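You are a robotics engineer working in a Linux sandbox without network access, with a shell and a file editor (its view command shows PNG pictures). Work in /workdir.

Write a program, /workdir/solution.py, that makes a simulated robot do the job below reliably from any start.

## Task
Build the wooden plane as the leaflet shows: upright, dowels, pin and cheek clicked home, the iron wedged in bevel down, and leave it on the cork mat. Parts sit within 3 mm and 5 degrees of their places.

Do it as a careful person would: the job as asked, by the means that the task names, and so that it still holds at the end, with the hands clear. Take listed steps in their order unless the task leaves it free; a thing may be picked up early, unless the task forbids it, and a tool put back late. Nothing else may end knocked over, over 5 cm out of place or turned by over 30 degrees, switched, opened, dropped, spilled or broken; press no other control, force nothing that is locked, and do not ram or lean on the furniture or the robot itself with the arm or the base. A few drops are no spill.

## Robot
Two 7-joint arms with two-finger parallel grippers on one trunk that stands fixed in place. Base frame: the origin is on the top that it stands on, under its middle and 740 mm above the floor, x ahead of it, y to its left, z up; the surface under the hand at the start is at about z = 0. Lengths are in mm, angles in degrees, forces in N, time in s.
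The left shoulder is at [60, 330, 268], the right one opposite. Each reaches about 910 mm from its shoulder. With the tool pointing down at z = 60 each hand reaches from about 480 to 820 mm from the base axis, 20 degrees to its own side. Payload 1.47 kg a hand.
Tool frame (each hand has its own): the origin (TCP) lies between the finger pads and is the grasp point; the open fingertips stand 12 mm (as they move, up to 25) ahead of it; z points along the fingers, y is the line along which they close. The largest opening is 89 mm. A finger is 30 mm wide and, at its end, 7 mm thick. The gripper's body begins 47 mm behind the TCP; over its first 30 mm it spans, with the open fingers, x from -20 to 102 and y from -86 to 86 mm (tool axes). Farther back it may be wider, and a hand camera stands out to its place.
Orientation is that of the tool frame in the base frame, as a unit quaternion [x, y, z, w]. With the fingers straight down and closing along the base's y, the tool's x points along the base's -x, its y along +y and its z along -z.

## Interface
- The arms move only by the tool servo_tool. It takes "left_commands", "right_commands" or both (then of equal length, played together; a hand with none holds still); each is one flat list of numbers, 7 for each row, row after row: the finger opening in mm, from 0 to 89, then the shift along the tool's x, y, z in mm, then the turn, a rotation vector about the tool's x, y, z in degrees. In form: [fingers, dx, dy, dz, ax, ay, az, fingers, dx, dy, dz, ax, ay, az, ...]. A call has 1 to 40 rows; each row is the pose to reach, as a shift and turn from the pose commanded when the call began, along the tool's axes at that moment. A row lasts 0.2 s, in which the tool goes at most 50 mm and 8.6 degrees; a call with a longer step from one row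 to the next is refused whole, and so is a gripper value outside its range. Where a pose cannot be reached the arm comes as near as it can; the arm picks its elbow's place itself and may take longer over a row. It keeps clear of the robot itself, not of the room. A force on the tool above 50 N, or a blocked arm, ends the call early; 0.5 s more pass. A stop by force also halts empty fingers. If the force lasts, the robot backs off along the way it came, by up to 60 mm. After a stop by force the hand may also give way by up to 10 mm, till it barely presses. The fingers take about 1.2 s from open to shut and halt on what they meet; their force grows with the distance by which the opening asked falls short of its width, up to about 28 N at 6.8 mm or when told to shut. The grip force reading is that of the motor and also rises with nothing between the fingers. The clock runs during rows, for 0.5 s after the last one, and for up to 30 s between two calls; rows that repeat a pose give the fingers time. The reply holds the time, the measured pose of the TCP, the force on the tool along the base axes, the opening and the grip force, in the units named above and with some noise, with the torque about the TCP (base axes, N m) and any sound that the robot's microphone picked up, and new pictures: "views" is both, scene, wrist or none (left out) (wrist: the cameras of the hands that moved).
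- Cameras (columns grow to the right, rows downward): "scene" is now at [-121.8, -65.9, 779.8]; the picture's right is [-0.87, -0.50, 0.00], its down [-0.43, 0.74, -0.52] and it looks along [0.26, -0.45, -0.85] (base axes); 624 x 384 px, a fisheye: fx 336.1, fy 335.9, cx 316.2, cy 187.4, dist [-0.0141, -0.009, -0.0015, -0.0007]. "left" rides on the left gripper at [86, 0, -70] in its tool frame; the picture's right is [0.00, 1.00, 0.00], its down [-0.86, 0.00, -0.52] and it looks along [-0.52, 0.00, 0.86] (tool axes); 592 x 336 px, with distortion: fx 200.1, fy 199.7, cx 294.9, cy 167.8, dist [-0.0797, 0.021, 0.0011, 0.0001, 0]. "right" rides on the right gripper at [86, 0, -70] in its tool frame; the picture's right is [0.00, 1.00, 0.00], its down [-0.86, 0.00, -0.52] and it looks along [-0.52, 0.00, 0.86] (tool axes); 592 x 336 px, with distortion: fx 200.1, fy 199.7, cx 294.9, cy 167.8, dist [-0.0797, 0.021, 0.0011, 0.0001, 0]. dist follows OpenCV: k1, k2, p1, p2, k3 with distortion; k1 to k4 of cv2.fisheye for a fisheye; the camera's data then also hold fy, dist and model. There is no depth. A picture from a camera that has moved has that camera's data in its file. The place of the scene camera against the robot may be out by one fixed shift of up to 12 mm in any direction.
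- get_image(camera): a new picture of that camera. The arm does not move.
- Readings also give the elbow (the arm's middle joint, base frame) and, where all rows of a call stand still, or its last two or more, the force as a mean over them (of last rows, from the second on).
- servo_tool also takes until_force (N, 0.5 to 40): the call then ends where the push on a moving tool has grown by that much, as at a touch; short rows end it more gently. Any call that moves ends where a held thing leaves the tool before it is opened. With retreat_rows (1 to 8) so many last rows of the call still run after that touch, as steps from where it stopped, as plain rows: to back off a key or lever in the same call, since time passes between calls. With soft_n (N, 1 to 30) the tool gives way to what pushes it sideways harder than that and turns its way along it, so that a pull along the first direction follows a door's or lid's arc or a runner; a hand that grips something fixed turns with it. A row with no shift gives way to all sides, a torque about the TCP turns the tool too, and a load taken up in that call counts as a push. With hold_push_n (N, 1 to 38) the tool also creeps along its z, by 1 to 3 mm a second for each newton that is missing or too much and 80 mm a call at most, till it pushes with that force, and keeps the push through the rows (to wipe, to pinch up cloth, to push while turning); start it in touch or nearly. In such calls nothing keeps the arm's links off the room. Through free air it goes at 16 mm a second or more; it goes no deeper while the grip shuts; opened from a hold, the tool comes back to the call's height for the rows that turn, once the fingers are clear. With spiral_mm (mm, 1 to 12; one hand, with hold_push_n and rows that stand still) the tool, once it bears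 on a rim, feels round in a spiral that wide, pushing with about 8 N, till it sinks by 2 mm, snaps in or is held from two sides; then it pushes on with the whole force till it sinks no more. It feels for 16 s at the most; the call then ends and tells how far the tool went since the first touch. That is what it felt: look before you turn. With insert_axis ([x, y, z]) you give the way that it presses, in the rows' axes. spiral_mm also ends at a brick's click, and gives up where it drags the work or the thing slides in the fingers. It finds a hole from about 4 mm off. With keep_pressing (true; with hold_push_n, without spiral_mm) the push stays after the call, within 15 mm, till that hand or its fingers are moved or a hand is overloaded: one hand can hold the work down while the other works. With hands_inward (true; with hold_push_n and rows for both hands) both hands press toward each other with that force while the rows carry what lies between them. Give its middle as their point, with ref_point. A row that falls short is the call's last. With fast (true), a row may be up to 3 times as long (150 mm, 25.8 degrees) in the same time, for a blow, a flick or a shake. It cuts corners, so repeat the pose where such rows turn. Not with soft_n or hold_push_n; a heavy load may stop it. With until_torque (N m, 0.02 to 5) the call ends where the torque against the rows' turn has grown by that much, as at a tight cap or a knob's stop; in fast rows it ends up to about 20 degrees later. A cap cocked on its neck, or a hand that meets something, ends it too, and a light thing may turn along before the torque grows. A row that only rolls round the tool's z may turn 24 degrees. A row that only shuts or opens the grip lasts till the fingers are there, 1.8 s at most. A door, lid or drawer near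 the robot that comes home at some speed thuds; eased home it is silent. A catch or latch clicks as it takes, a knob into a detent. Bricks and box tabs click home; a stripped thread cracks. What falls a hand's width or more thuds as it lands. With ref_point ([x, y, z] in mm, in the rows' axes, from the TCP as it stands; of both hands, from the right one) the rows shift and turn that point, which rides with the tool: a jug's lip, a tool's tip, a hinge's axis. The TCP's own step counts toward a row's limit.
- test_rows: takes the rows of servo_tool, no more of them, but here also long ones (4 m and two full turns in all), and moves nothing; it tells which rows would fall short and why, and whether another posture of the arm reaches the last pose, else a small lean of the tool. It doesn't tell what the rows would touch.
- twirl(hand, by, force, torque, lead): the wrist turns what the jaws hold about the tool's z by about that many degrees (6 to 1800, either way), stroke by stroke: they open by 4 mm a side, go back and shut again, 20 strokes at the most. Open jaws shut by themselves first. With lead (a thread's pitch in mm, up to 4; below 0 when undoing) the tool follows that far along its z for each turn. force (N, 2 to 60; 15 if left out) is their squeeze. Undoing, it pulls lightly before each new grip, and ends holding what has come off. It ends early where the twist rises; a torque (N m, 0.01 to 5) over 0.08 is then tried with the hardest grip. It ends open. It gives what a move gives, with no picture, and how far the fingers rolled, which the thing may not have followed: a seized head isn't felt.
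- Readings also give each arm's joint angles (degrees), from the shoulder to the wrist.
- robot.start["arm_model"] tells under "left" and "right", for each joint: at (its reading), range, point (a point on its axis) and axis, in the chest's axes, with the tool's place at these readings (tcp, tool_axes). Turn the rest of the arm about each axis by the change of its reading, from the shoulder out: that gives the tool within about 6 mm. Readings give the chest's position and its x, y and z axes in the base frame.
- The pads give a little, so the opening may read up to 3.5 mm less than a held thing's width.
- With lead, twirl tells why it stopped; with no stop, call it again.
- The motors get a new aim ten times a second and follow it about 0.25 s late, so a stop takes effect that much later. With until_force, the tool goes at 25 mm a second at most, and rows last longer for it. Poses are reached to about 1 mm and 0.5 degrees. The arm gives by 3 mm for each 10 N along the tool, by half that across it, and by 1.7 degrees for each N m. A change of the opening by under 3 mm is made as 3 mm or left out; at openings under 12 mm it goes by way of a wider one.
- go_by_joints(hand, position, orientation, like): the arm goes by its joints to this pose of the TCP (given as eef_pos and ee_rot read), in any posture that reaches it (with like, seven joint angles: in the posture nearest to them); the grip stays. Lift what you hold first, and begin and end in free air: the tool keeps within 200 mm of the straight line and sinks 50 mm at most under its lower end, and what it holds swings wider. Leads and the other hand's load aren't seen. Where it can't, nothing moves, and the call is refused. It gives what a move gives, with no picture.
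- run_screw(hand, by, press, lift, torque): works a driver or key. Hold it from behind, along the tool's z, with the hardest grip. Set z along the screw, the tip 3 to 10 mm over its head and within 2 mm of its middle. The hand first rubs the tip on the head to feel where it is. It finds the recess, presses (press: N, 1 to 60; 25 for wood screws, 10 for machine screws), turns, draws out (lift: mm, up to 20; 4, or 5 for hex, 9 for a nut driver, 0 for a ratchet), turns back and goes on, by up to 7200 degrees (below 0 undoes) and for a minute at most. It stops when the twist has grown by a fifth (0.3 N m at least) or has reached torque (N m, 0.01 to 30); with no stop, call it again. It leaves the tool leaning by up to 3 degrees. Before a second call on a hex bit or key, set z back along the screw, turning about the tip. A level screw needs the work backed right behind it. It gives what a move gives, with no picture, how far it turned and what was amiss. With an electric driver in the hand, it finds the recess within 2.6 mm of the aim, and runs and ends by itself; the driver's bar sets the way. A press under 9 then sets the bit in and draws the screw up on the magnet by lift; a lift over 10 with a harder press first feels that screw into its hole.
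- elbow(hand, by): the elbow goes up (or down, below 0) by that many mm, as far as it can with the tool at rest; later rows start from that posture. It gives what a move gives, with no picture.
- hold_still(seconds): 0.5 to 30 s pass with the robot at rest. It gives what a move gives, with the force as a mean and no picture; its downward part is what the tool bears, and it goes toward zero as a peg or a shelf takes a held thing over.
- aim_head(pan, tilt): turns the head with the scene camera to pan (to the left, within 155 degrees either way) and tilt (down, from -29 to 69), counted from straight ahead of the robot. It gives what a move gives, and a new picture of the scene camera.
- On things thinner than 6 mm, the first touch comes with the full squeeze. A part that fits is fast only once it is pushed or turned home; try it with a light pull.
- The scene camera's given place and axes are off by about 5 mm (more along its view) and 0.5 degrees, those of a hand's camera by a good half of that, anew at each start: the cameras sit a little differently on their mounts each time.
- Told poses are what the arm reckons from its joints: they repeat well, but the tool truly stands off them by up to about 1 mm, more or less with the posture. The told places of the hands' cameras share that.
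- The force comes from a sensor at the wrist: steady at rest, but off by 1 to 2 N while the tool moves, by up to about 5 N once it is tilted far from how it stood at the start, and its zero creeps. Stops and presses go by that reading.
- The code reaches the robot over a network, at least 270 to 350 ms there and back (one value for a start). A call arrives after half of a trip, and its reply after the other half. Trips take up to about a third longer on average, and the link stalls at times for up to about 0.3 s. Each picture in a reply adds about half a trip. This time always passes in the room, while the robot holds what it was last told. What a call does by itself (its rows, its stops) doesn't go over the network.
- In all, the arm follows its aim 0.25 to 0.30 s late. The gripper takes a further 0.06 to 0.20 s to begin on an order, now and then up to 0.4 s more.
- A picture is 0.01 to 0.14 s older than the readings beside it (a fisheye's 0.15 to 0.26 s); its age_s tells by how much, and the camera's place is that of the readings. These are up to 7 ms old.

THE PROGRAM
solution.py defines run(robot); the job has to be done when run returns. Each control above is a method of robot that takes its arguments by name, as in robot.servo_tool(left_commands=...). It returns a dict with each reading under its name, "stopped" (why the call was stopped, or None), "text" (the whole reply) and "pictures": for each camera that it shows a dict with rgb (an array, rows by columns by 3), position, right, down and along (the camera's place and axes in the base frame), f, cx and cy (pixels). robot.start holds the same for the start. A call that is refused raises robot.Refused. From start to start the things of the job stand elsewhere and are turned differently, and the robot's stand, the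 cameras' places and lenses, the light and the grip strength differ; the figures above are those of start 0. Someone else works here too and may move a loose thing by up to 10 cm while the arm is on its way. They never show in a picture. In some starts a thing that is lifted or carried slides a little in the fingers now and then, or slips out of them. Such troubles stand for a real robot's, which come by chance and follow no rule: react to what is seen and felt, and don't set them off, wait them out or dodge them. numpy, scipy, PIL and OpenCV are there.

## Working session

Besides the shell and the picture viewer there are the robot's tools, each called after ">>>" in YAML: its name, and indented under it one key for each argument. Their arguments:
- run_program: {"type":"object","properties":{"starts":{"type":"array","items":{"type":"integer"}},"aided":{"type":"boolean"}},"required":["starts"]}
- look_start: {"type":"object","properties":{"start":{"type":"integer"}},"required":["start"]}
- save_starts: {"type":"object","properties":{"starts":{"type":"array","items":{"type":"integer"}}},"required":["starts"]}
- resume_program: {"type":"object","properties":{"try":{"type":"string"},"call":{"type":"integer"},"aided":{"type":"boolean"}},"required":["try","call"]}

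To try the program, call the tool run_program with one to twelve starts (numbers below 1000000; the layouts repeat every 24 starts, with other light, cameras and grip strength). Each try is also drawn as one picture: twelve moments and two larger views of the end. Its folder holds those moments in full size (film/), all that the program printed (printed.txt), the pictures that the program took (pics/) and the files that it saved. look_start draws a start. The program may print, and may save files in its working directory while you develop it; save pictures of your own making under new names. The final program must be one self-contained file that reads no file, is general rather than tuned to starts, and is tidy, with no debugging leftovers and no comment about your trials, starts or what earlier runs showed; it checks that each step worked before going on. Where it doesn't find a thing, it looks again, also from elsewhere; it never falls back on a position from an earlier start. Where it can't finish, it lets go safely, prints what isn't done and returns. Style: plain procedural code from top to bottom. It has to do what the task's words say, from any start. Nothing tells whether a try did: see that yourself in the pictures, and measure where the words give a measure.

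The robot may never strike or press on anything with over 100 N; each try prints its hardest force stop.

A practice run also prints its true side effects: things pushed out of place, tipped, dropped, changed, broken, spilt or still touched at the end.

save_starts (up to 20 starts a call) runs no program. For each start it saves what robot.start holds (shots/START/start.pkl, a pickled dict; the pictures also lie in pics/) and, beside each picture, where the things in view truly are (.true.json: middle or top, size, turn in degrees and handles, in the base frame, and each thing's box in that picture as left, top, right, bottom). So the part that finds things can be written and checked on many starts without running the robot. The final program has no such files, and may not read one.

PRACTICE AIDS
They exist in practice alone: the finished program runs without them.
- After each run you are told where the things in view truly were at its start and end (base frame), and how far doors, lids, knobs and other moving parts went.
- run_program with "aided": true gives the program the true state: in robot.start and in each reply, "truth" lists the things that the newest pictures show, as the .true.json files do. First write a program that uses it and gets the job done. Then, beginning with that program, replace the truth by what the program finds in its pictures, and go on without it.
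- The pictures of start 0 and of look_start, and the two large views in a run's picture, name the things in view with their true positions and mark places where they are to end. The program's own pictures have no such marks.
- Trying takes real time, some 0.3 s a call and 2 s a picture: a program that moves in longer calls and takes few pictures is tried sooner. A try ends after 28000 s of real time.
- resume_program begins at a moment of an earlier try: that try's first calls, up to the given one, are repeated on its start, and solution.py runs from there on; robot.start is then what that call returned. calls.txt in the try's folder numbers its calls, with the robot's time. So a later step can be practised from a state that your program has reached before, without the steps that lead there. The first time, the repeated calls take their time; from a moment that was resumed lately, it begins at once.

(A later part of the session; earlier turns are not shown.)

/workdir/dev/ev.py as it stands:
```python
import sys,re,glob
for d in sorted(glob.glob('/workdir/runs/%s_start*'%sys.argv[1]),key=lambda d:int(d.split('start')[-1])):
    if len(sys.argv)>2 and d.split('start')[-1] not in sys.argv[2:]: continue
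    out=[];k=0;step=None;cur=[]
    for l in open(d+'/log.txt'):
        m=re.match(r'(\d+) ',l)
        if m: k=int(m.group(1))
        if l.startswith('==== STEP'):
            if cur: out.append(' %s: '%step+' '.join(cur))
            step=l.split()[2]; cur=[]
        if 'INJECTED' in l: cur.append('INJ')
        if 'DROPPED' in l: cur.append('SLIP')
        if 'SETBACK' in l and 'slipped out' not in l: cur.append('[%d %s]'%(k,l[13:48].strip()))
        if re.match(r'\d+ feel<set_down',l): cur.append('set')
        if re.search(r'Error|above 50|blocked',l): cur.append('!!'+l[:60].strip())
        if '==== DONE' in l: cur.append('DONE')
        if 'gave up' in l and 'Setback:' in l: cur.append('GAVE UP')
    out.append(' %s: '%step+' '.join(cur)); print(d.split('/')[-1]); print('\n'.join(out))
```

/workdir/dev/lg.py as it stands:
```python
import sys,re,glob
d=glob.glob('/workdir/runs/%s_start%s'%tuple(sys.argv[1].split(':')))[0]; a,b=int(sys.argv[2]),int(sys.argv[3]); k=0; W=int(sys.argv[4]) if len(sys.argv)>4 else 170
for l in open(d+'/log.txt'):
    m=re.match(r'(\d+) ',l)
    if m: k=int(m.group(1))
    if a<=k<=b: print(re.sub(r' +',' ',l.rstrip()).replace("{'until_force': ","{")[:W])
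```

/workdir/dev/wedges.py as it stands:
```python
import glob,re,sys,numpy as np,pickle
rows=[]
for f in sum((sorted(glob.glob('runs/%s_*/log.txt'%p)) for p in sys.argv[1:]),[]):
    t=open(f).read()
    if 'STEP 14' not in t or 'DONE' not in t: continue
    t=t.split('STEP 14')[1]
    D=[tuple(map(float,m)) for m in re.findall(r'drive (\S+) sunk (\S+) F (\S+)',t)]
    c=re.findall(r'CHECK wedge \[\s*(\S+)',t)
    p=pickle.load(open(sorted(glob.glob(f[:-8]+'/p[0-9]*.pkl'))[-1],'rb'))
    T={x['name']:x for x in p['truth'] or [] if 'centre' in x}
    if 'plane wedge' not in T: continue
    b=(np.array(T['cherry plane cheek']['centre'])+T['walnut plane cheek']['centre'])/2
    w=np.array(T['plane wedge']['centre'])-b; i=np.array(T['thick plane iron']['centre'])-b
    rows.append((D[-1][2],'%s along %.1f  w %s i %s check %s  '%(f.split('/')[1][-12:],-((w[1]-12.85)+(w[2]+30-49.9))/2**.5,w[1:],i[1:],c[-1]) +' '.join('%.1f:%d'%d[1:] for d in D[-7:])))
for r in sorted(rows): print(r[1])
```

>>> run_program:
  starts: [144,145,146,147,148,149,150,151,152,153,154,155]
  aided: true

```text
start 144: the program ran to its end; ended at 719 s after 357 calls; force stops 0; side effects: none; picture: runs/055_start144/film.png
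truly, at the start (base frame, mm): cork mat top [165.0, -330.0, 4.0], turned -90.0 degrees; cherry plane cheek middle [193.0, -329.0, 9.0], turned -100.0 degrees; heel block middle [172.0, -112.0, 20.0], turned -115.0 degrees; toe block middle [80.0, -119.0, 20.0], turned -89.0 degrees; thick plane iron middle [243.0, -558.0, 18.0], turned -104.0 degrees; plane wedge middle [175.0, -542.0, 21.0], turned -104.0 degrees; plane dowel middle [280.0, -42.0, 36.0], turned -89.0 degrees; plane dowel middle [280.0, -76.0, 36.0], turned -89.0 degrees; plane dowel middle [281.0, -144.0, 36.0], turned -89.0 degrees; plane dowel middle [281.0, -178.0, 36.0], turned -89.0 degrees; brass cross pin middle [280.0, -110.0, 36.0], turned -89.0 degrees; walnut plane cheek middle [22.0, -527.0, 5.0], turned -72.0 degrees; dowel block middle [280.0, -110.0, 12.0], turned -89.0 degrees; wooden plane leaflet middle [440.0, -332.0, 133.0], turned -97.0 degrees; ribbed rest middle [209.0, -550.0, 8.0], turned -104.0 degrees; raised panel middle [225.0, 108.0, 9.0], turned -90.0 degrees
truly, at the end (base frame, mm): cork mat top [165.0, -330.0, 4.0], turned -90.0 degrees; cherry plane cheek middle [275.0, -339.0, 30.0], turned -89.0 degrees; heel block middle [250.0, -301.0, 30.0], turned -89.0 degrees; toe block middle [251.0, -400.0, 30.0], turned -89.0 degrees; thick plane iron middle [250.0, -319.0, 47.0], turned -89.0 degrees; plane wedge middle [250.0, -326.0, 50.0], turned -89.0 degrees; brass cross pin middle [249.0, -346.0, 39.0], turned -89.0 degrees; walnut plane cheek middle [226.0, -339.0, 30.0], turned -89.0 degrees; wooden plane leaflet middle [440.0, -332.0, 133.0], turned -97.0 degrees; dowel block middle [283.0, -111.0, 12.0], turned -87.0 degrees; ribbed rest middle [209.0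, -550.0, 8.0], turned -104.0 degrees; panelled door leaflet middle [479.0, 420.0, 133.0], turned -90.0 degrees; raised panel middle [225.0, 200.0, 9.0], turned -90.0 degrees; raised panel middle [225.0, 108.0, 9.0], turned -90.0 degrees

start 145: the program ran to its end; ended at 740 s after 361 calls; force stops 0; side effects: none; picture: runs/055_start145/film.png
truly, at the start (base frame, mm): cork mat top [165.0, -330.0, 4.0], turned -90.0 degrees; cherry plane cheek middle [222.0, -339.0, 9.0], turned -90.0 degrees; heel block middle [200.0, -125.0, 20.0], turned -85.0 degrees; toe block middle [5.0, -156.0, 20.0], turned -73.0 degrees; thick plane iron middle [313.0, -581.0, 18.0], turned -104.0 degrees; plane wedge middle [245.0, -564.0, 21.0], turned -104.0 degrees; plane dowel middle [273.0, -31.0, 36.0], turned -86.0 degrees; plane dowel middle [276.0, -65.0, 36.0], turned -86.0 degrees; plane dowel middle [281.0, -133.0, 36.0], turned -86.0 degrees; plane dowel middle [283.0, -167.0, 36.0], turned -86.0 degrees; brass cross pin middle [278.0, -99.0, 36.0], turned -86.0 degrees; walnut plane cheek middle [113.0, -615.0, 5.0], turned -87.0 degrees; wooden plane leaflet middle [455.0, -259.0, 133.0], turned -100.0 degrees; dowel block middle [278.0, -99.0, 12.0], turned -86.0 degrees; ribbed rest middle [279.0, -573.0, 8.0], turned -104.0 degrees; raised panel middle [225.0, 108.0, 9.0], turned -90.0 degrees
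truly, at the end (base frame, mm): cork mat top [165.0, -330.0, 4.0], turned -90.0 degrees; cherry plane cheek middle [277.0, -334.0, 30.0], turned -89.0 degrees; heel block middle [252.0, -297.0, 30.0], turned -89.0 degrees; toe block middle [253.0, -396.0, 30.0], turned -89.0 degrees; thick plane iron middle [252.0, -315.0, 47.0], turned -89.0 degrees; plane wedge middle [252.0, -321.0, 50.0], turned -89.0 degrees; plane dowel middle [249.0, -263.0, 28.0], turned -89.0 degrees; plane dowel middle [250.0, -309.0, 20.0], turned -89.0 degrees; plane dowel middle [252.0, -389.0, 18.0], turned -89.0 degrees; plane dowel middle [252.0, -411.0, 34.0], turned -89.0 degrees; brass cross pin middle [251.0, -342.0, 39.0], turned -89.0 degrees; walnut plane cheek middle [228.0, -335.0, 30.0], turned -89.0 degrees; wooden plane leaflet middle [455.0, -259.0, 133.0], turned -100.0 degrees; dowel block middle [279.0, -99.0, 12.0], turned -86.0 degrees; ribbed rest middle [278.0, -572.0, 8.0], turned -104.0 degrees; panelled door leaflet middle [479.0, 420.0, 133.0], turned -90.0 degrees

start 146: the program ran to its end; ended at 755 s after 366 calls; force stops 0; side effects: none; picture: runs/055_start146/film.png
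truly, at the start (base frame, mm): cork mat top [165.0, -330.0, 4.0], turned -90.0 degrees; cherry plane cheek middle [210.0, -329.0, 9.0], turned -94.0 degrees; heel block middle [191.0, -115.0, 20.0], turned -82.0 degrees; toe block middle [53.0, -147.0, 20.0], turned -92.0 degrees; thick plane iron middle [255.0, -586.0, 18.0], turned -90.0 degrees; plane wedge middle [185.0, -586.0, 21.0], turned -90.0 degrees; plane dowel middle [288.0, -26.0, 36.0], turned -97.0 degrees; plane dowel middle [284.0, -59.0, 36.0], turned -97.0 degrees; plane dowel middle [275.0, -127.0, 36.0], turned -97.0 degrees; plane dowel middle [270.0, -160.0, 36.0], turned -97.0 degrees; brass cross pin middle [279.0, -93.0, 36.0], turned -97.0 degrees; walnut plane cheek middle [73.0, -600.0, 5.0], turned -80.0 degrees; ribbed rest middle [220.0, -586.0, 8.0], turned -90.0 degrees; dowel block middle [279.0, -93.0, 12.0], turned -97.0 degrees; wooden plane leaflet middle [508.0, -321.0, 133.0], turned -94.0 degrees; raised panel middle [225.0, 108.0, 9.0], turned -90.0 degrees
truly, at the end (base frame, mm): cork mat top [165.0, -330.0, 4.0], turned -90.0 degrees; cherry plane cheek middle [276.0, -336.0, 30.0], turned -91.0 degrees; heel block middle [252.0, -298.0, 30.0], turned -91.0 degrees; toe block middle [251.0, -397.0, 30.0], turned -91.0 degrees; thick plane iron middle [251.0, -316.0, 47.0], turned -91.0 degrees; plane wedge middle [252.0, -323.0, 50.0], turned -91.0 degrees; brass cross pin middle [250.0, -343.0, 39.0], turned -91.0 degrees; walnut plane cheek middle [227.0, -336.0, 30.0], turned -91.0 degrees; wooden plane leaflet middle [508.0, -321.0, 133.0], turned -94.0 degrees; dowel block middle [280.0, -92.0, 12.0], turned -98.0 degrees; ribbed rest middle [219.0, -586.0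, 8.0], turned -90.0 degrees; panelled door leaflet middle [479.0, 420.0, 133.0], turned -90.0 degrees; raised panel middle [225.0, 200.0, 9.0], turned -90.0 degrees; raised panel middle [225.0, 108.0, 9.0], turned -90.0 degrees

start 147: the program ran to its end; ended at 1229 s after 548 calls; force stops 0; side effects: none; picture: runs/055_start147/film.png
truly, at the start (base frame, mm): cork mat top [165.0, -330.0, 4.0], turned -90.0 degrees; cherry plane cheek middle [184.0, -338.0, 9.0], turned -82.0 degrees; heel block middle [149.0, -89.0, 20.0], turned -97.0 degrees; toe block middle [37.0, -136.0, 20.0], turned -85.0 degrees; thick plane iron middle [263.0, -568.0, 18.0], turned -116.0 degrees; plane wedge middle [200.0, -537.0, 21.0], turned -116.0 degrees; plane dowel middle [330.0, -11.0, 36.0], turned -104.0 degrees; plane dowel middle [322.0, -44.0, 36.0], turned -104.0 degrees; plane dowel middle [305.0, -110.0, 36.0], turned -104.0 degrees; plane dowel middle [297.0, -143.0, 36.0], turned -104.0 degrees; brass cross pin middle [313.0, -77.0, 36.0], turned -104.0 degrees; walnut plane cheek middle [62.0, -617.0, 5.0], turned -71.0 degrees; dowel block middle [313.0, -77.0, 12.0], turned -104.0 degrees; ribbed rest middle [232.0, -552.0, 8.0], turned -116.0 degrees; raised panel middle [225.0, 108.0, 9.0], turned -90.0 degrees; wooden plane leaflet middle [499.0, -374.0, 133.0], turned -94.0 degrees
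truly, at the end (base frame, mm): cork mat top [165.0, -330.0, 4.0], turned -90.0 degrees; cherry plane cheek middle [276.0, -333.0, 30.0], turned -91.0 degrees; heel block middle [252.0, -295.0, 30.0], turned -91.0 degrees; toe block middle [251.0, -394.0, 30.0], turned -91.0 degrees; thick plane iron middle [252.0, -312.0, 47.0], turned -91.0 degrees; plane wedge middle [252.0, -320.0, 50.0], turned -91.0 degrees; plane dowel middle [251.0, -261.0, 28.0], turned -91.0 degrees; plane dowel middle [250.0, -307.0, 20.0], turned -91.0 degrees; plane dowel middle [250.0, -387.0, 18.0], turned -91.0 degrees; brass cross pin middle [250.0, -339.0, 39.0], turned -91.0 degrees; walnut plane cheek middle [227.0, -332.0, 30.0], turned -91.0 degrees; wooden plane leaflet middle [499.0, -374.0, 133.0], turned -94.0 degrees; ribbed rest middle [232.0, -552.0, 8.0], turned -116.0 degrees; dowel block middle [316.0, -77.0, 12.0], turned -103.0 degrees; panelled door leaflet middle [479.0, 420.0, 133.0], turned -90.0 degrees; raised panel middle [225.0, 200.0, 9.0], turned -90.0 degrees

start 148: the program ran to its end; ended at 919 s after 457 calls; force stops 0; side effects: none; picture: runs/055_start148/film.png
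truly, at the start (base frame, mm): cork mat top [165.0, -330.0, 4.0], turned -90.0 degrees; cherry plane cheek middle [223.0, -336.0, 9.0], turned -91.0 degrees; heel block middle [142.0, -94.0, 20.0], turned -83.0 degrees; toe block middle [56.0, -136.0, 20.0], turned -64.0 degrees; thick plane iron middle [246.0, -566.0, 18.0], turned -72.0 degrees; plane wedge middle [180.0, -588.0, 21.0], turned -72.0 degrees; plane dowel middle [289.0, -50.0, 36.0], turned -67.0 degrees; plane dowel middle [302.0, -81.0, 36.0], turned -67.0 degrees; plane dowel middle [329.0, -144.0, 36.0], turned -67.0 degrees; plane dowel middle [342.0, -175.0, 36.0], turned -67.0 degrees; brass cross pin middle [316.0, -112.0, 36.0], turned -67.0 degrees; walnut plane cheek middle [0.0, -573.0, 5.0], turned -94.0 degrees; dowel block middle [316.0, -112.0, 12.0], turned -67.0 degrees; raised panel middle [225.0, 108.0, 9.0], turned -90.0 degrees; ribbed rest middle [213.0, -577.0, 8.0], turned -72.0 degrees; raised panel middle [225.0, 200.0, 9.0], turned -90.0 degrees
truly, at the end (base frame, mm): cork mat top [165.0, -330.0, 4.0], turned -90.0 degrees; cherry plane cheek middle [278.0, -335.0, 30.0], turned -92.0 degrees; heel block middle [255.0, -296.0, 30.0], turned -92.0 degrees; toe block middle [252.0, -395.0, 30.0], turned -92.0 degrees; thick plane iron middle [254.0, -314.0, 47.0], turned -92.0 degrees; plane wedge middle [255.0, -321.0, 50.0], turned -92.0 degrees; plane dowel middle [251.0, -388.0, 18.0], turned -92.0 degrees; plane dowel middle [250.0, -410.0, 34.0], turned -92.0 degrees; brass cross pin middle [252.0, -341.0, 39.0], turned -92.0 degrees; walnut plane cheek middle [229.0, -333.0, 30.0], turned -92.0 degrees; wooden plane leaflet middle [454.0, -451.0, 133.0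], turned -77.0 degrees; dowel block middle [314.0, -113.0, 12.0], turned -67.0 degrees; ribbed rest middle [213.0, -577.0, 8.0], turned -72.0 degrees; panelled door leaflet middle [479.0, 420.0, 133.0], turned -90.0 degrees; raised panel middle [225.0, 200.0, 9.0], turned -90.0 degrees; raised panel middle [225.0, 108.0, 9.0], turned -90.0 degrees

start 149: the program ran to its end; ended at 724 s after 368 calls; force stops 0; side effects: none; picture: runs/055_start149/film.png
truly, at the start (base frame, mm): cork mat top [165.0, -330.0, 4.0], turned -90.0 degrees; cherry plane cheek middle [186.0, -332.0, 9.0], turned -89.0 degrees; heel block middle [151.0, -114.0, 20.0], turned -91.0 degrees; toe block middle [45.0, -136.0, 20.0], turned -76.0 degrees; thick plane iron middle [239.0, -528.0, 18.0], turned -76.0 degrees; plane wedge middle [171.0, -545.0, 21.0], turned -76.0 degrees; plane dowel middle [224.0, -14.0, 36.0], turned -83.0 degrees; plane dowel middle [232.0, -82.0, 36.0], turned -83.0 degrees; plane dowel middle [236.0, -116.0, 36.0], turned -83.0 degrees; brass cross pin middle [228.0, -48.0, 36.0], turned -83.0 degrees; walnut plane cheek middle [35.0, -552.0, 5.0], turned -66.0 degrees; ribbed rest middle [205.0, -537.0, 8.0], turned -76.0 degrees; dowel block middle [228.0, -48.0, 12.0], turned -83.0 degrees; raised panel middle [225.0, 108.0, 9.0], turned -90.0 degrees; raised panel middle [225.0, 200.0, 9.0], turned -90.0 degrees; wooden plane leaflet middle [468.0, -403.0, 133.0], turned -102.0 degrees
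truly, at the end (base frame, mm): cork mat top [165.0, -330.0, 4.0], turned -90.0 degrees; cherry plane cheek middle [278.0, -331.0, 30.0], turned -90.0 degrees; heel block middle [254.0, -293.0, 30.0], turned -90.0 degrees; toe block middle [254.0, -392.0, 30.0], turned -90.0 degrees; thick plane iron middle [255.0, -311.0, 47.0], turned -90.0 degrees; plane wedge middle [254.0, -318.0, 51.0], turned -90.0 degrees; brass cross pin middle [252.0, -338.0, 39.0], turned -90.0 degrees; walnut plane cheek middle [229.0, -331.0, 30.0], turned -90.0 degrees; wooden plane leaflet middle [468.0, -403.0, 133.0], turned -102.0 degrees; ribbed rest middle [205.0, -537.0, 8.0], turned -76.0 degrees; dowel block middle [229.0, -48.0, 12.0], turned -83.0 degrees; panelled door leaflet middle [479.0, 420.0, 133.0], turned -90.0 degrees; raised panel middle [225.0, 200.0, 9.0], turned -90.0 degrees; raised panel middle [225.0, 108.0, 9.0], turned -90.0 degrees

start 150: the program ran to its end; ended at 971 s after 481 calls; force stops 0; side effects: none; picture: runs/055_start150/film.png
truly, at the start (base frame, mm): cork mat top [165.0, -330.0, 4.0], turned -90.0 degrees; cherry plane cheek middle [208.0, -334.0, 9.0], turned -92.0 degrees; heel block middle [161.0, -96.0, 20.0], turned -88.0 degrees; toe block middle [14.0, -115.0, 20.0], turned -85.0 degrees; thick plane iron middle [263.0, -583.0, 18.0], turned -99.0 degrees; plane wedge middle [194.0, -572.0, 21.0], turned -99.0 degrees; plane dowel middle [231.0, -36.0, 36.0], turned -77.0 degrees; plane dowel middle [239.0, -69.0, 36.0], turned -77.0 degrees; plane dowel middle [254.0, -135.0, 36.0], turned -77.0 degrees; plane dowel middle [261.0, -168.0, 36.0], turned -77.0 degrees; brass cross pin middle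 [246.0, -102.0, 36.0], turned -77.0 degrees; walnut plane cheek middle [33.0, -604.0, 5.0], turned -91.0 degrees; ribbed rest middle [229.0, -578.0, 8.0], turned -99.0 degrees; dowel block middle [246.0, -102.0, 12.0], turned -77.0 degrees; raised panel middle [225.0, 108.0, 9.0], turned -90.0 degrees; wooden plane leaflet middle [438.0, -376.0, 133.0], turned -96.0 degrees
truly, at the end (base frame, mm): cork mat top [165.0, -330.0, 4.0], turned -90.0 degrees; cherry plane cheek middle [278.0, -336.0, 30.0], turned -92.0 degrees; heel block middle [254.0, -298.0, 30.0], turned -92.0 degrees; toe block middle [251.0, -397.0, 30.0], turned -92.0 degrees; thick plane iron middle [255.0, -315.0, 47.0], turned -92.0 degrees; plane wedge middle [255.0, -322.0, 50.0], turned -92.0 degrees; brass cross pin middle [251.0, -342.0, 39.0], turned -92.0 degrees; walnut plane cheek middle [229.0, -335.0, 30.0], turned -92.0 degrees; wooden plane leaflet middle [438.0, -376.0, 133.0], turned -96.0 degrees; dowel block middle [246.0, -102.0, 12.0], turned -77.0 degrees; ribbed rest middle [229.0, -578.0, 8.0], turned -99.0 degrees; panelled door leaflet middle [479.0, 420.0, 133.0], turned -90.0 degrees; raised panel middle [225.0, 200.0, 9.0], turned -90.0 degrees; raised panel middle [225.0, 108.0, 9.0], turned -90.0 degrees

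start 151: the program ran to its end; ended at 742 s after 363 calls; force stops 0; side effects: none; picture: runs/055_start151/film.png
truly, at the start (base frame, mm): cork mat top [165.0, -330.0, 4.0], turned -90.0 degrees; cherry plane cheek middle [224.0, -335.0, 9.0], turned -79.0 degrees; heel block middle [175.0, -120.0, 20.0], turned -105.0 degrees; toe block middle [63.0, -88.0, 20.0], turned -94.0 degrees; thick plane iron middle [277.0, -597.0, 18.0], turned -109.0 degrees; plane wedge middle [211.0, -575.0, 21.0], turned -109.0 degrees; plane dowel middle [271.0, -43.0, 36.0], turned -92.0 degrees; plane dowel middle [270.0, -77.0, 36.0], turned -92.0 degrees; plane dowel middle [268.0, -145.0, 36.0], turned -92.0 degrees; plane dowel middle [267.0, -179.0, 36.0], turned -92.0 degrees; brass cross pin middle [269.0, -111.0, 36.0], turned -92.0 degrees; walnut plane cheek middle [54.0, -595.0, 5.0], turned -99.0 degrees; wooden plane leaflet middle [451.0, -280.0, 133.0], turned -83.0 degrees; dowel block middle [269.0, -111.0, 12.0], turned -92.0 degrees; ribbed rest middle [244.0, -586.0, 8.0], turned -109.0 degrees; raised panel middle [225.0, 108.0, 9.0], turned -90.0 degrees
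truly, at the end (base frame, mm): cork mat top [165.0, -330.0, 4.0], turned -90.0 degrees; cherry plane cheek middle [278.0, -339.0, 30.0], turned -90.0 degrees; heel block middle [253.0, -301.0, 30.0], turned -90.0 degrees; toe block middle [253.0, -400.0, 30.0], turned -90.0 degrees; thick plane iron middle [253.0, -319.0, 46.0], turned -90.0 degrees; plane wedge middle [253.0, -324.0, 51.0], turned -90.0 degrees; plane dowel middle [252.0, -267.0, 28.0], turned -90.0 degrees; plane dowel middle [252.0, -313.0, 20.0], turned -90.0 degrees; plane dowel middle [252.0, -393.0, 18.0], turned -90.0 degrees; plane dowel middle [252.0, -415.0, 34.0], turned 90.0 degrees; brass cross pin middle [252.0, -345.0, 39.0], turned -90.0 degrees; walnut plane cheek middle [229.0, -339.0, 30.0], turned -90.0 degrees; wooden plane leaflet middle [451.0, -280.0, 133.0], turned -83.0 degrees; dowel block middle [267.0, -111.0, 12.0], turned -92.0 degrees; ribbed rest middle [244.0, -586.0, 8.0], turned -109.0 degrees; panelled door leaflet middle [479.0, 420.0, 133.0], turned -90.0 degrees

start 152: the program ran to its end; ended at 974 s after 474 calls; force stops 0; side effects: none; picture: runs/055_start152/film.png
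truly, at the start (base frame, mm): cork mat top [165.0, -330.0, 4.0], turned -90.0 degrees; cherry plane cheek middle [193.0, -333.0, 9.0], turned -82.0 degrees; heel block middle [184.0, -85.0, 20.0], turned -95.0 degrees; toe block middle [108.0, -130.0, 20.0], turned -85.0 degrees; thick plane iron middle [286.0, -522.0, 18.0], turned -90.0 degrees; plane wedge middle [216.0, -522.0, 21.0], turned -90.0 degrees; plane dowel middle [279.0, -85.0, 36.0], turned -97.0 degrees; plane dowel middle [271.0, -152.0, 36.0], turned -97.0 degrees; plane dowel middle [267.0, -186.0, 36.0], turned -97.0 degrees; brass cross pin middle [275.0, -118.0, 36.0], turned -97.0 degrees; walnut plane cheek middle [98.0, -580.0, 5.0], turned -83.0 degrees; wooden plane leaflet middle [496.0, -277.0, 133.0], turned -86.0 degrees; dowel block middle [275.0, -118.0, 12.0], turned -97.0 degrees; raised panel middle [225.0, 108.0, 9.0], turned -90.0 degrees; ribbed rest middle [251.0, -522.0, 8.0], turned -90.0 degrees; raised panel middle [225.0, 200.0, 9.0], turned -90.0 degrees
truly, at the end (base frame, mm): cork mat top [165.0, -330.0, 4.0], turned -90.0 degrees; cherry plane cheek middle [279.0, -335.0, 30.0], turned -90.0 degrees; heel block middle [254.0, -297.0, 30.0], turned -90.0 degrees; toe block middle [254.0, -396.0, 30.0], turned -90.0 degrees; thick plane iron middle [255.0, -315.0, 47.0], turned -90.0 degrees; plane wedge middle [255.0, -323.0, 49.0], turned -90.0 degrees; brass cross pin middle [253.0, -342.0, 39.0], turned -90.0 degrees; walnut plane cheek middle [230.0, -335.0, 30.0], turned -90.0 degrees; wooden plane leaflet middle [496.0, -277.0, 133.0], turned -86.0 degrees; ribbed rest middle [252.0, -522.0, 8.0], turned -90.0 degrees; dowel block middle [276.0,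 -118.0, 12.0], turned -97.0 degrees; panelled door leaflet middle [479.0, 420.0, 133.0], turned -90.0 degrees; raised panel middle [225.0, 200.0, 9.0], turned -90.0 degrees; raised panel middle [225.0, 108.0, 9.0], turned -90.0 degrees

start 153: the program ran to its end; ended at 989 s after 439 calls; force stops 0; side effects: none; picture: runs/055_start153/film.png
truly, at the start (base frame, mm): cork mat top [165.0, -330.0, 4.0], turned -90.0 degrees; cherry plane cheek middle [168.0, -338.0, 9.0], turned -98.0 degrees; heel block middle [171.0, -124.0, 20.0], turned -88.0 degrees; toe block middle [45.0, -143.0, 20.0], turned -98.0 degrees; thick plane iron middle [234.0, -553.0, 18.0], turned -94.0 degrees; plane wedge middle [164.0, -548.0, 21.0], turned -94.0 degrees; plane dowel middle [303.0, -40.0, 36.0], turned -105.0 degrees; plane dowel middle [294.0, -73.0, 36.0], turned -105.0 degrees; plane dowel middle [277.0, -139.0, 36.0], turned -105.0 degrees; plane dowel middle [268.0, -172.0, 36.0], turned -105.0 degrees; brass cross pin middle [285.0, -106.0, 36.0], turned -105.0 degrees; walnut plane cheek middle [24.0, -581.0, 5.0], turned -75.0 degrees; ribbed rest middle [199.0, -550.0, 8.0], turned -94.0 degrees; dowel block middle [285.0, -106.0, 12.0], turned -105.0 degrees; wooden plane leaflet middle [464.0, -370.0, 133.0], turned -96.0 degrees; raised panel middle [225.0, 108.0, 9.0], turned -90.0 degrees
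truly, at the end (base frame, mm): cork mat top [165.0, -330.0, 4.0], turned -90.0 degrees; cherry plane cheek middle [258.0, -332.0, 9.0], turned -90.0 degrees; heel block middle [258.0, -295.0, 33.0], turned -90.0 degrees; toe block middle [258.0, -394.0, 33.0], turned -90.0 degrees; thick plane iron middle [234.0, -553.0, 18.0], turned -94.0 degrees; plane wedge middle [164.0, -548.0, 21.0], turned -94.0 degrees; plane dowel middle [256.0, -260.0, 35.0], turned -68.0 degrees; plane dowel middle [248.0, -306.0, 35.0], turned -90.0 degrees; plane dowel middle [246.0, -386.0, 35.0], turned -90.0 degrees; plane dowel middle [262.0, -408.0, 35.0], turned 114.0 degrees; brass cross pin middle [267.0, -339.0, 35.0], turned -90.0 degrees; walnut plane cheek middle [168.0, -325.0, 9.0], turned -94.0 degrees; wooden plane leaflet middle [464.0, -370.0, 133.0], turned -96.0 degrees; dowel block middle [284.0, -106.0, 12.0], turned -105.0 degrees; ribbed rest middle [199.0, -550.0, 8.0], turned -94.0 degrees; panelled door leaflet middle [479.0, 420.0, 133.0], turned -90.0 degrees

start 154: the program ran to its end; ended at 847 s after 425 calls; force stops 0; side effects: none; picture: runs/055_start154/film.png
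truly, at the start (base frame, mm): cork mat top [165.0, -330.0, 4.0], turned -90.0 degrees; cherry plane cheek middle [182.0, -325.0, 9.0], turned -104.0 degrees; heel block middle [180.0, -80.0, 20.0], turned -77.0 degrees; toe block middle [28.0, -119.0, 20.0], turned -86.0 degrees; thick plane iron middle [331.0, -570.0, 18.0], turned -104.0 degrees; plane wedge middle [263.0, -554.0, 21.0], turned -104.0 degrees; plane dowel middle [282.0, -40.0, 36.0], turned -88.0 degrees; plane dowel middle [283.0, -74.0, 36.0], turned -88.0 degrees; plane dowel middle [286.0, -142.0, 36.0], turned -88.0 degrees; plane dowel middle [287.0, -176.0, 36.0], turned -88.0 degrees; brass cross pin middle [285.0, -108.0, 36.0], turned -88.0 degrees; walnut plane cheek middle [8.0, -569.0, 5.0], turned -78.0 degrees; wooden plane leaflet middle [465.0, -246.0, 133.0], turned -98.0 degrees; dowel block middle [285.0, -108.0, 12.0], turned -88.0 degrees; ribbed rest middle [297.0, -562.0, 8.0], turned -104.0 degrees; raised panel middle [225.0, 108.0, 9.0], turned -90.0 degrees
truly, at the end (base frame, mm): cork mat top [165.0, -330.0, 4.0], turned -90.0 degrees; cherry plane cheek middle [276.0, -334.0, 30.0], turned -89.0 degrees; heel block middle [251.0, -297.0, 30.0], turned -89.0 degrees; toe block middle [252.0, -396.0, 30.0], turned -89.0 degrees; thick plane iron middle [251.0, -314.0, 47.0], turned -89.0 degrees; plane wedge middle [251.0, -321.0, 50.0], turned -90.0 degrees; plane dowel middle [250.0, -263.0, 28.0], turned -89.0 degrees; plane dowel middle [250.0, -309.0, 20.0], turned -89.0 degrees; plane dowel middle [251.0, -389.0, 18.0], turned -89.0 degrees; plane dowel middle [251.0, -411.0, 34.0], turned -89.0 degrees; brass cross pin middle [250.0, -341.0, 39.0],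 turned -89.0 degrees; walnut plane cheek middle [227.0, -335.0, 30.0], turned -89.0 degrees; wooden plane leaflet middle [465.0, -246.0, 133.0], turned -98.0 degrees; dowel block middle [284.0, -108.0, 12.0], turned -88.0 degrees; ribbed rest middle [297.0, -562.0, 8.0], turned -104.0 degrees; panelled door leaflet middle [479.0, 420.0, 133.0], turned -90.0 degrees

start 155: the program ran to its end; ended at 718 s after 363 calls; force stops 0; side effects: none; picture: runs/055_start155/film.png
truly, at the start (base frame, mm): cork mat top [165.0, -330.0, 4.0], turned -90.0 degrees; cherry plane cheek middle [186.0, -331.0, 9.0], turned -88.0 degrees; heel block middle [166.0, -93.0, 20.0], turned -108.0 degrees; toe block middle [74.0, -80.0, 20.0], turned -77.0 degrees; thick plane iron middle [261.0, -550.0, 18.0], turned -87.0 degrees; plane wedge middle [191.0, -554.0, 21.0], turned -87.0 degrees; plane dowel middle [305.0, -45.0, 36.0], turned -94.0 degrees; plane dowel middle [303.0, -79.0, 36.0], turned -94.0 degrees; plane dowel middle [298.0, -147.0, 36.0], turned -94.0 degrees; plane dowel middle [296.0, -181.0, 36.0], turned -94.0 degrees; brass cross pin middle [301.0, -113.0, 36.0], turned -94.0 degrees; walnut plane cheek middle [57.0, -589.0, 5.0], turned -71.0 degrees; ribbed rest middle [226.0, -552.0, 8.0], turned -87.0 degrees; dowel block middle [301.0, -113.0, 12.0], turned -94.0 degrees; wooden plane leaflet middle [475.0, -302.0, 133.0], turned -98.0 degrees; raised panel middle [225.0, 108.0, 9.0], turned -90.0 degrees
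truly, at the end (base frame, mm): cork mat top [165.0, -330.0, 4.0], turned -90.0 degrees; cherry plane cheek middle [278.0, -333.0, 30.0], turned -90.0 degrees; heel block middle [253.0, -295.0, 30.0], turned -90.0 degrees; toe block middle [253.0, -394.0, 30.0], turned -90.0 degrees; thick plane iron middle [254.0, -313.0, 47.0], turned -90.0 degrees; plane wedge middle [254.0, -320.0, 50.0], turned -90.0 degrees; plane dowel middle [252.0, -261.0, 28.0], turned -90.0 degrees; plane dowel middle [252.0, -307.0, 20.0], turned -90.0 degrees; brass cross pin middle [252.0, -340.0, 39.0], turned -90.0 degrees; walnut plane cheek middle [229.0, -333.0, 30.0], turned -90.0 degrees; wooden plane leaflet middle [475.0, -302.0, 133.0], turned -98.0 degrees; dowel block middle [301.0, -113.0, 12.0], turned -94.0 degrees; ribbed rest middle [226.0, -552.0, 8.0], turned -87.0 degrees; panelled door leaflet middle [479.0, 420.0, 133.0], turned -90.0 degrees; raised panel middle [225.0, 200.0, 9.0], turned -90.0 degrees; raised panel middle [225.0, 108.0, 9.0], turned -90.0 degrees
```

```bash
cd /workdir; python dev/ev.py 055 2>&1 | cut -c1-260; python dev/wedges.py 055 | cut -c1-200
```

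```text
055_start144
 14: DONE
055_start145
 14: DONE
055_start146
 14: DONE
055_start147
 1: SLIP
 7: SLIP set
 8: SLIP [318 there is no room to set the fallen] [340 there is no room to set the fallen] [365 there is no room to set the fallen]
 14: DONE
055_start148
 7: [190 the fingers did not close on the pa]
 13: [359 the part has slid in the fingers]
 14: DONE
055_start149
 14: DONE
055_start150
 14: [378 the part has slid in the fingers] [418 the part has slid in the fingers] DONE
055_start151
 14: DONE
055_start152
 3: [87 the part has slid in the fingers] SLIP set
 7: SLIP
 14: DONE
055_start153
 9: SLIP [277 the hand was kept from a pose] [303 there is no room for the fingers at] [329 there is no room for the fingers at] [357 there is no room for the fingers at] [383 there is no room for the fingers at] [409 there is no room for the fingers at] [437 
055_start154
 7: [189 the part has slid in the fingers]
 14: DONE
055_start155
 14: DONE
055_start151 along -2.3  w [15. 21.] i [20. 16.] check 3.16  0.1:3 0.6:6 1.0:8 1.2:13 1.3:17 1.6:21 1.6:25
055_start152 along 1.2  w [12. 19.] i [20. 17.] check 3.85  0.7:7 1.4:10 1.6:11 1.5:14 1.6:18 1.7:22 1.7:26
055_start155 along -0.2  w [13. 20.] i [20. 17.] check 3.14  -0.4:4 0.1:5 0.7:8 0.8:13 0.9:17 0.9:22 1.0:26
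055_start144 along -0.2  w [13. 20.] i [20. 17.] check 4.93  0.6:7 0.9:8 1.0:11 1.1:16 1.1:19 1.2:23 1.2:27
055_start148 along -0.2  w [13. 20.] i [20. 17.] check 3.52  0.2:4 0.7:7 1.0:9 1.2:13 1.4:18 1.4:22 1.5:27
055_start149 along -0.9  w [13. 21.] i [20. 17.] check 2.73  0.5:6 0.7:8 1.0:12 1.0:16 1.1:20 1.1:23 1.2:27
055_start150 along -0.5  w [13.5 20. ] i [20.5 17. ] check 4.5  0.2:6 0.6:11 0.7:12 0.7:16 0.8:19 0.8:23 0.8:27
055_start147 along 0.2  w [12.5 20. ] i [20.5 17. ] check 2.65  -0.2:4 0.6:7 0.8:9 1.0:14 1.1:19 1.1:23 1.2:28
055_start146 along -0.2  w [13. 20.] i [20. 17.] check 4.46  -0.1:5 0.0:6 0.3:10 0.4:15 0.4:19 0.5:23 0.5:28
055_start145 along -0.5  w [13.5 20. ] i [19.5 17. ] check 3.03  0.6:8 0.7:11 0.8:15 0.9:18 1.1:22 1.2:25 1.2:28
055_start154 along -0.5  w [13.5 20. ] i [20.5 17. ] check 2.66  0.5:6 0.8:10 0.9:14 1.0:18 1.0:21 1.1:25 1.1:28
```

View /workdir/runs/055_start153/film.png

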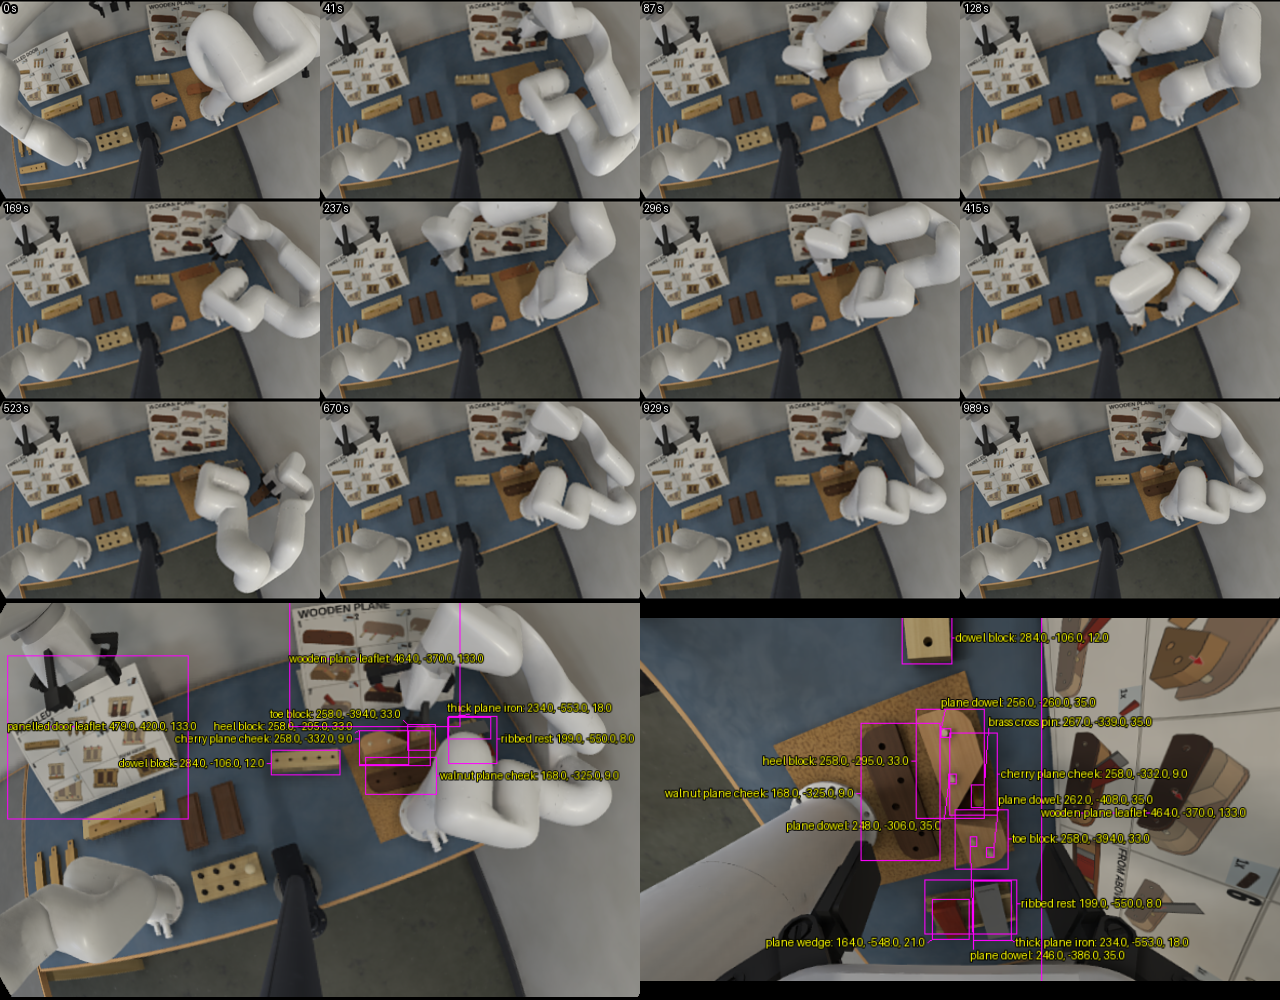

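```bash
cd /workdir; python dev/lg.py 055:153 235 305 210 | cut -c1-230
```

```text
238 travel<hover_over<search t496 [24.0, -583.0, 125.0] F [-0.5, -0.1, -0.7] w 88.4 q -35 -70 -61 161 -57 80 24
 look 40 search<locate
 found walnut [ -2.4 -588.35 0. ] -75.68 ERR [-1.2 -0.91] -0.7
 costs [0.]
242 travel<hover_over<search t503 [259.0, -332.8, 176.0] F [-0.5, -0.5, -0.3] w 88.4 q 11 -60 -11 168 -10 71 98
 look 41 search<locate
 spot body [ 231.3 -333.86 4. ] -90.19 share 0.67
 hole misses None
 found body [ 231.3 -333.86 4. ] -90.19 ERR [-0.7 -1.95] -0.2
 costs [ 9.18 18.57 10.75 8.08 26.34 40.39 87.16]
247 travel<hover_over<search t511 [22.9, -582.6, 124.9] F [-0.5, -0.4, -0.5] w 88.4 q -35 -70 -61 161 -57 80 24
 look 42 search<locate
 found walnut [ -2.42 -588.34 0. ] -75.67 ERR [-1.23 -0.9 ] -0.7
250 move<grasp<lower_wood t514 [22.7, -582.3, 80.2] F [-0.8, -0.2, -0.3] w 67.6 q -34 -68 -71 164 -66 74 26
251 feel<grasp<lower_wood {8} t519 [22.3, -582.4, 25.1] F [-0.4, -0.2, -0.1] w 67.6 q -29 -64 -86 165 -79 66 29
252 set_fingers<grasp<lower_wood t521 [22.3, -582.4, 25.2] F [-0.7, -0.3, -0.4] w 52.0 q -29 -64 -86 165 -79 66 29
253 move<lower_wood<fit_wood t523 [23.4, -582.6, 107.1] F [-0.6, -0.4, -1.1] w 52.0 q -35 -70 -65 162 -61 78 25
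254 move<lower_wood<fit_wood t524 [23.3, -582.1, 105.4] F [-0.5, -0.6, -1.1] w 52.0 q -35 -70 -65 163 -61 77 24
255 travel<lower_wood<fit_wood t530 [256.4, -334.2, 104.6] F [-0.5, -0.2, -0.4] w 39.6 q 14 -55 -20 178 -20 57 103 stopped in row 26 : the held thing left the tool; the commanded pose is now the measured one
 DROPPED [ 256.4 -334.2 104.6]
==== SETBACK the part slipped out of the fingers
 look 43 run<<module>
 ALL cherry plane cheek [258.0, -332.0, 9.0] yaw -90 tilt 0 z [4.0, 13.0] | heel block [258.0, -295.0, 33.0] yaw -90 tilt 0 z [13.0, 53.0] | toe block [258.0, -394.0, 33.0] yaw -90 tilt 0 z [13.0, 53.0] | plane
== dump set09_0 after call 256
257 release<clear_hand t532 [256.4, -334.3, 104.6] F [-0.6, -0.1, -0.5] w 39.6 q 14 -55 -20 177 -20 57 103
258 set_fingers<release<clear_hand t534 [256.4, -334.3, 104.6] F [-0.5, -0.1, -0.5] w 55.6 q 14 -55 -20 177 -20 57 103
259 release<clear_hand t536 [256.5, -334.0, 149.8] F [-0.3, -0.2, -0.6] w 55.6 q 15 -61 -17 172 -16 68 103
260 travel<views_round<seek t540 [256.1, -333.8, 189.8] F [-0.5, -0.1, -0.5] w 88.4 q 23 -65 -10 168 -20 77 94
 look 44 views_round<seek
262 travel<views_round<seek t544 [256.4, -334.2, 189.6] F [-0.8, -0.2, -0.7] w 88.4 q 34 -84 -28 171 -33 83 32
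 look 45 views_round<seek
264 travel<views_round<seek t548 [256.3, -334.2, 189.7] F [-0.7, -0.1, -0.5] w 88.4 q 48 -92 -44 165 -41 94 -29
 look 46 views_round<seek
 tumbled walnut [ 161.41 -324.68 7.53] yaw 86 tilt 6 share 0.87 ERR [-1.32 -1.03] -179.4
 level [ 190.53 -327.8 0. ] 0.74
266 travel<views_round<seek t561 [249.8, -322.9, 189.7] F [-0.4, -0.2, -0.2] w 88.4 q 24 -66 -8 168 -18 78 93
 look 47 views_round<seek
268 travel<views_round<seek t566 [249.8, -322.5, 190.0] F [-0.5, -0.2, -0.3] w 88.4 q 37 -86 -27 172 -32 85 32
 look 48 views_round<seek
270 travel<views_round<seek t570 [249.7, -322.6, 189.9] F [-0.6, -0.2, -0.4] w 88.4 q 55 -96 -44 165 -42 98 -26
 look 49 views_round<seek
 tumbled walnut [ 161.69 -324.91 8.02] yaw 86 tilt 6 share 0.83 ERR [-1.02 -1.26] -179.4
 level [ 190.85 -328.07 0. ] 0.73
 costs [ inf inf inf inf inf inf inf inf inf inf inf inf 224.43 inf inf inf 159.15 inf inf 201.18 inf inf inf 214.09 inf inf inf 156.01
 192.24 inf 268.29 212.73 243.14 269.33 321.91 142.87 266.78 305.79 337.09 143.24 165.13 350.49 233.11 353.62 363.75 121.64]
272 test right hand would fall short: row 1 (row 1: the arm would meet the robot's body; short by 117.0 mm and 26.0 degrees; no clear posture reaches the last pose from here; it does with the tool turned by [-2
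273 test right hand would fall short: row 1 (row 1: the arm would meet the robot's body; short by 124.0 mm and 19.0 degrees; no clear posture reaches the last pose from here)
 costs []
 costs [ inf inf inf inf inf inf inf inf inf inf inf inf 174.28 inf inf inf 64.26 inf inf 147.27 inf inf inf 164.58 inf inf inf 58.06
 138.16 inf 118.98 201.27 45.4 265.18 221.03 100.76 20.61 300.85 283.44 41.75 131.54 49.54 202.3 149.55 208.13 45.2 ]
274 test right hand would fall short: row 1 (row 1: joint 2, 4 at its end (1 is at the shoulder); short by 151.0 mm and 132.0 degrees; another posture of the arm reaches the last pose)
275 travel<hover_over<pick_up t602 [167.0, -263.6, 116.1] F [-0.2, 0.0, -0.2] w 65.6 q 26 -51 45 171 9 77 141
277 move<grasp<pick_up t604 [164.9, -263.9, 103.5] F [-0.4, -0.3, -0.2] w 65.6 q 26 -49 47 172 10 75 142
==== SETBACK the hand was kept from a pose
 look 50 run<<module>
 ALL cherry plane cheek [258.0, -332.0, 9.0] yaw -90 tilt 0 z [4.0, 13.0] | heel block [258.0, -295.0, 33.0] yaw -90 tilt 0 z [13.0, 53.0] | plane dowel [256.0, -260.0, 35.0] yaw -68 tilt 0 z [7.0, 62.0] | plan
== dump set09_1 after call 278
279 release<clear_hand t606 [164.9, -263.8, 103.6] F [-0.5, -0.2, -0.1] w 65.6 q 26 -49 47 172 10 75 142
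280 set_fingers<release<clear_hand t608 [164.9, -263.9, 103.5] F [-0.5, -0.1, -0.2] w 81.6 q 26 -49 47 172 10 75 142
281 release<clear_hand t610 [164.6, -263.9, 150.2] F [-0.6, 0.1, -0.4] w 81.6 q 26 -56 41 168 7 85 138
282 travel<views_round<seek t614 [255.6, -333.6, 190.1] F [-0.5, 0.0, -0.1] w 88.4 q 12 -64 -1 168 -12 74 86
 look 51 views_round<seek
284 travel<views_round<seek t618 [256.6, -333.5, 189.9] F [-0.5, -0.1, -0.5] w 88.4 q 25 -80 -21 172 -25 78 24
 look 52 views_round<seek
286 travel<views_round<seek t623 [256.5, -333.8, 190.2] F [-0.7, -0.2, -0.5] w 88.4 q 41 -85 -41 166 -35 87 -36
 look 53 views_round<seek
 tumbled walnut [ 161.49 -324.58 7.64] yaw 86 tilt 6 share 0.87 ERR [-1.25 -0.92] -179.5
 level [ 190.72 -327.66 0. ] 0.75
288 travel<views_round<seek t636 [249.9, -322.2, 190.0] F [-0.3, 0.1, -0.5] w 88.4 q 13 -66 0 169 -10 75 84
 look 54 views_round<seek
290 travel<views_round<seek t640 [249.9, -321.3, 190.1] F [-0.8, 0.1, -0.3] w 88.4 q 28 -82 -21 173 -25 80 24
 look 55 views_round<seek
292 travel<views_round<seek t644 [249.8, -321.5, 190.3] F [-0.9, -0.2, -0.3] w 88.4 q 46 -89 -41 166 -36 90 -34
 look 56 views_round<seek
 tumbled walnut [ 161.66 -324.74 8.28] yaw 86 tilt 6 share 0.86 ERR [-1.05 -1.1 ] -179.4
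 level [ 190.63 -327.91 0. ] 0.75
 costs [ inf inf inf inf inf inf inf inf inf inf inf inf 220.4 inf inf inf 155.16 inf inf 201.47 inf inf inf 211.73 inf inf inf 154.35
 192.48 inf 265.34 213.59 240.66 268.91 318.55 143.98 304.03 333.58 143.93 166.45 348.34 232.63 351.04 361.38 120.85]
294 test right hand would fall short: row 1 (row 1: the arm would meet the robot's body; short by 122.0 mm and 27.0 degrees; no clear posture reaches the last pose from here; it does with the tool turned by [-1
295 test right hand would fall short: row 1 (row 1: the arm would meet the robot's body; short by 125.0 mm and 19.0 degrees; no clear posture reaches the last pose from here)
 costs []
 costs [ inf inf inf inf inf inf inf inf inf inf inf inf 172.79 inf inf inf 63.11 inf inf 147.14 inf inf inf 163.06 inf inf inf 57.24
 137.99 inf 118.4 201.13 45.28 264.55 220.03 101.07 299.04 281.92 41.62 131.47 49.15 201.79 148.73 207.51 45.15]
296 test right hand would fall short: row 1 (row 1: the arm would meet the robot's body; short by 125.0 mm and 19.0 degrees; no clear posture reaches the last pose from here)
297 test right hand would fall short: row 1 (row 1: the arm would meet the robot's body; short by 122.0 mm and 27.0 degrees; no clear posture reaches the last pose from here; it does with the tool turned by [-1
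298 test right hand would fall short: row 1 (row 1: joint 2, 4 at its end (1 is at the shoulder); short by 146.0 mm and 132.0 degrees; no clear posture reaches the last pose from here)
299 test right hand would fall short: row 1 (row 1: joint 2, 4 at its end (1 is at the shoulder); short by 154.0 mm and 140.0 degrees; no clear posture reaches the last pose from here)
300 test right hand would fall short: row 1 (row 1: joint 2, 4 at its end (1 is at the shoulder); short by 71.0 mm and 12.0 degrees; no clear posture reaches the last pose from here)
301 test right hand would fall short: row 1 (row 1: joint 2, 4 at its end (1 is at the shoulder); short by 140.0 mm and 122.0 degrees; no clear posture reaches the last pose from here)
302 test right hand would fall short: row 1 (row 1: joint 2, 4 at its end (1 is at the shoulder); short by 58.0 mm and 49.0 degrees; no clear posture reaches the last pose from here)
303 test right hand would fall short: row 1 (row 1: the arm would meet the robot's body; short by 126.0 mm and 12.0 degrees; no clear posture reaches the last pose from here)
 costs []
==== SETBACK there is no room for the fingers at the fallen part
 look 57 run<<module>
 ALL cherry plane cheek [258.0, -332.0, 9.0] yaw -90 tilt 0 z [4.0, 13.0] | heel block [258.0, -295.0, 33.0] yaw -90 tilt 0 z [13.0, 53.0] | toe block [258.0, -394.0, 33.0] yaw -90 tilt 0 z [13.0, 53.0] | plane
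== dump set09_2 after call 304
305 release<clear_hand t675 [249.8, -321.4, 190.1] F [-1.0, -0.3, -0.4] w 22.8 q 45 -89 -41 166 -36 90 -34
```

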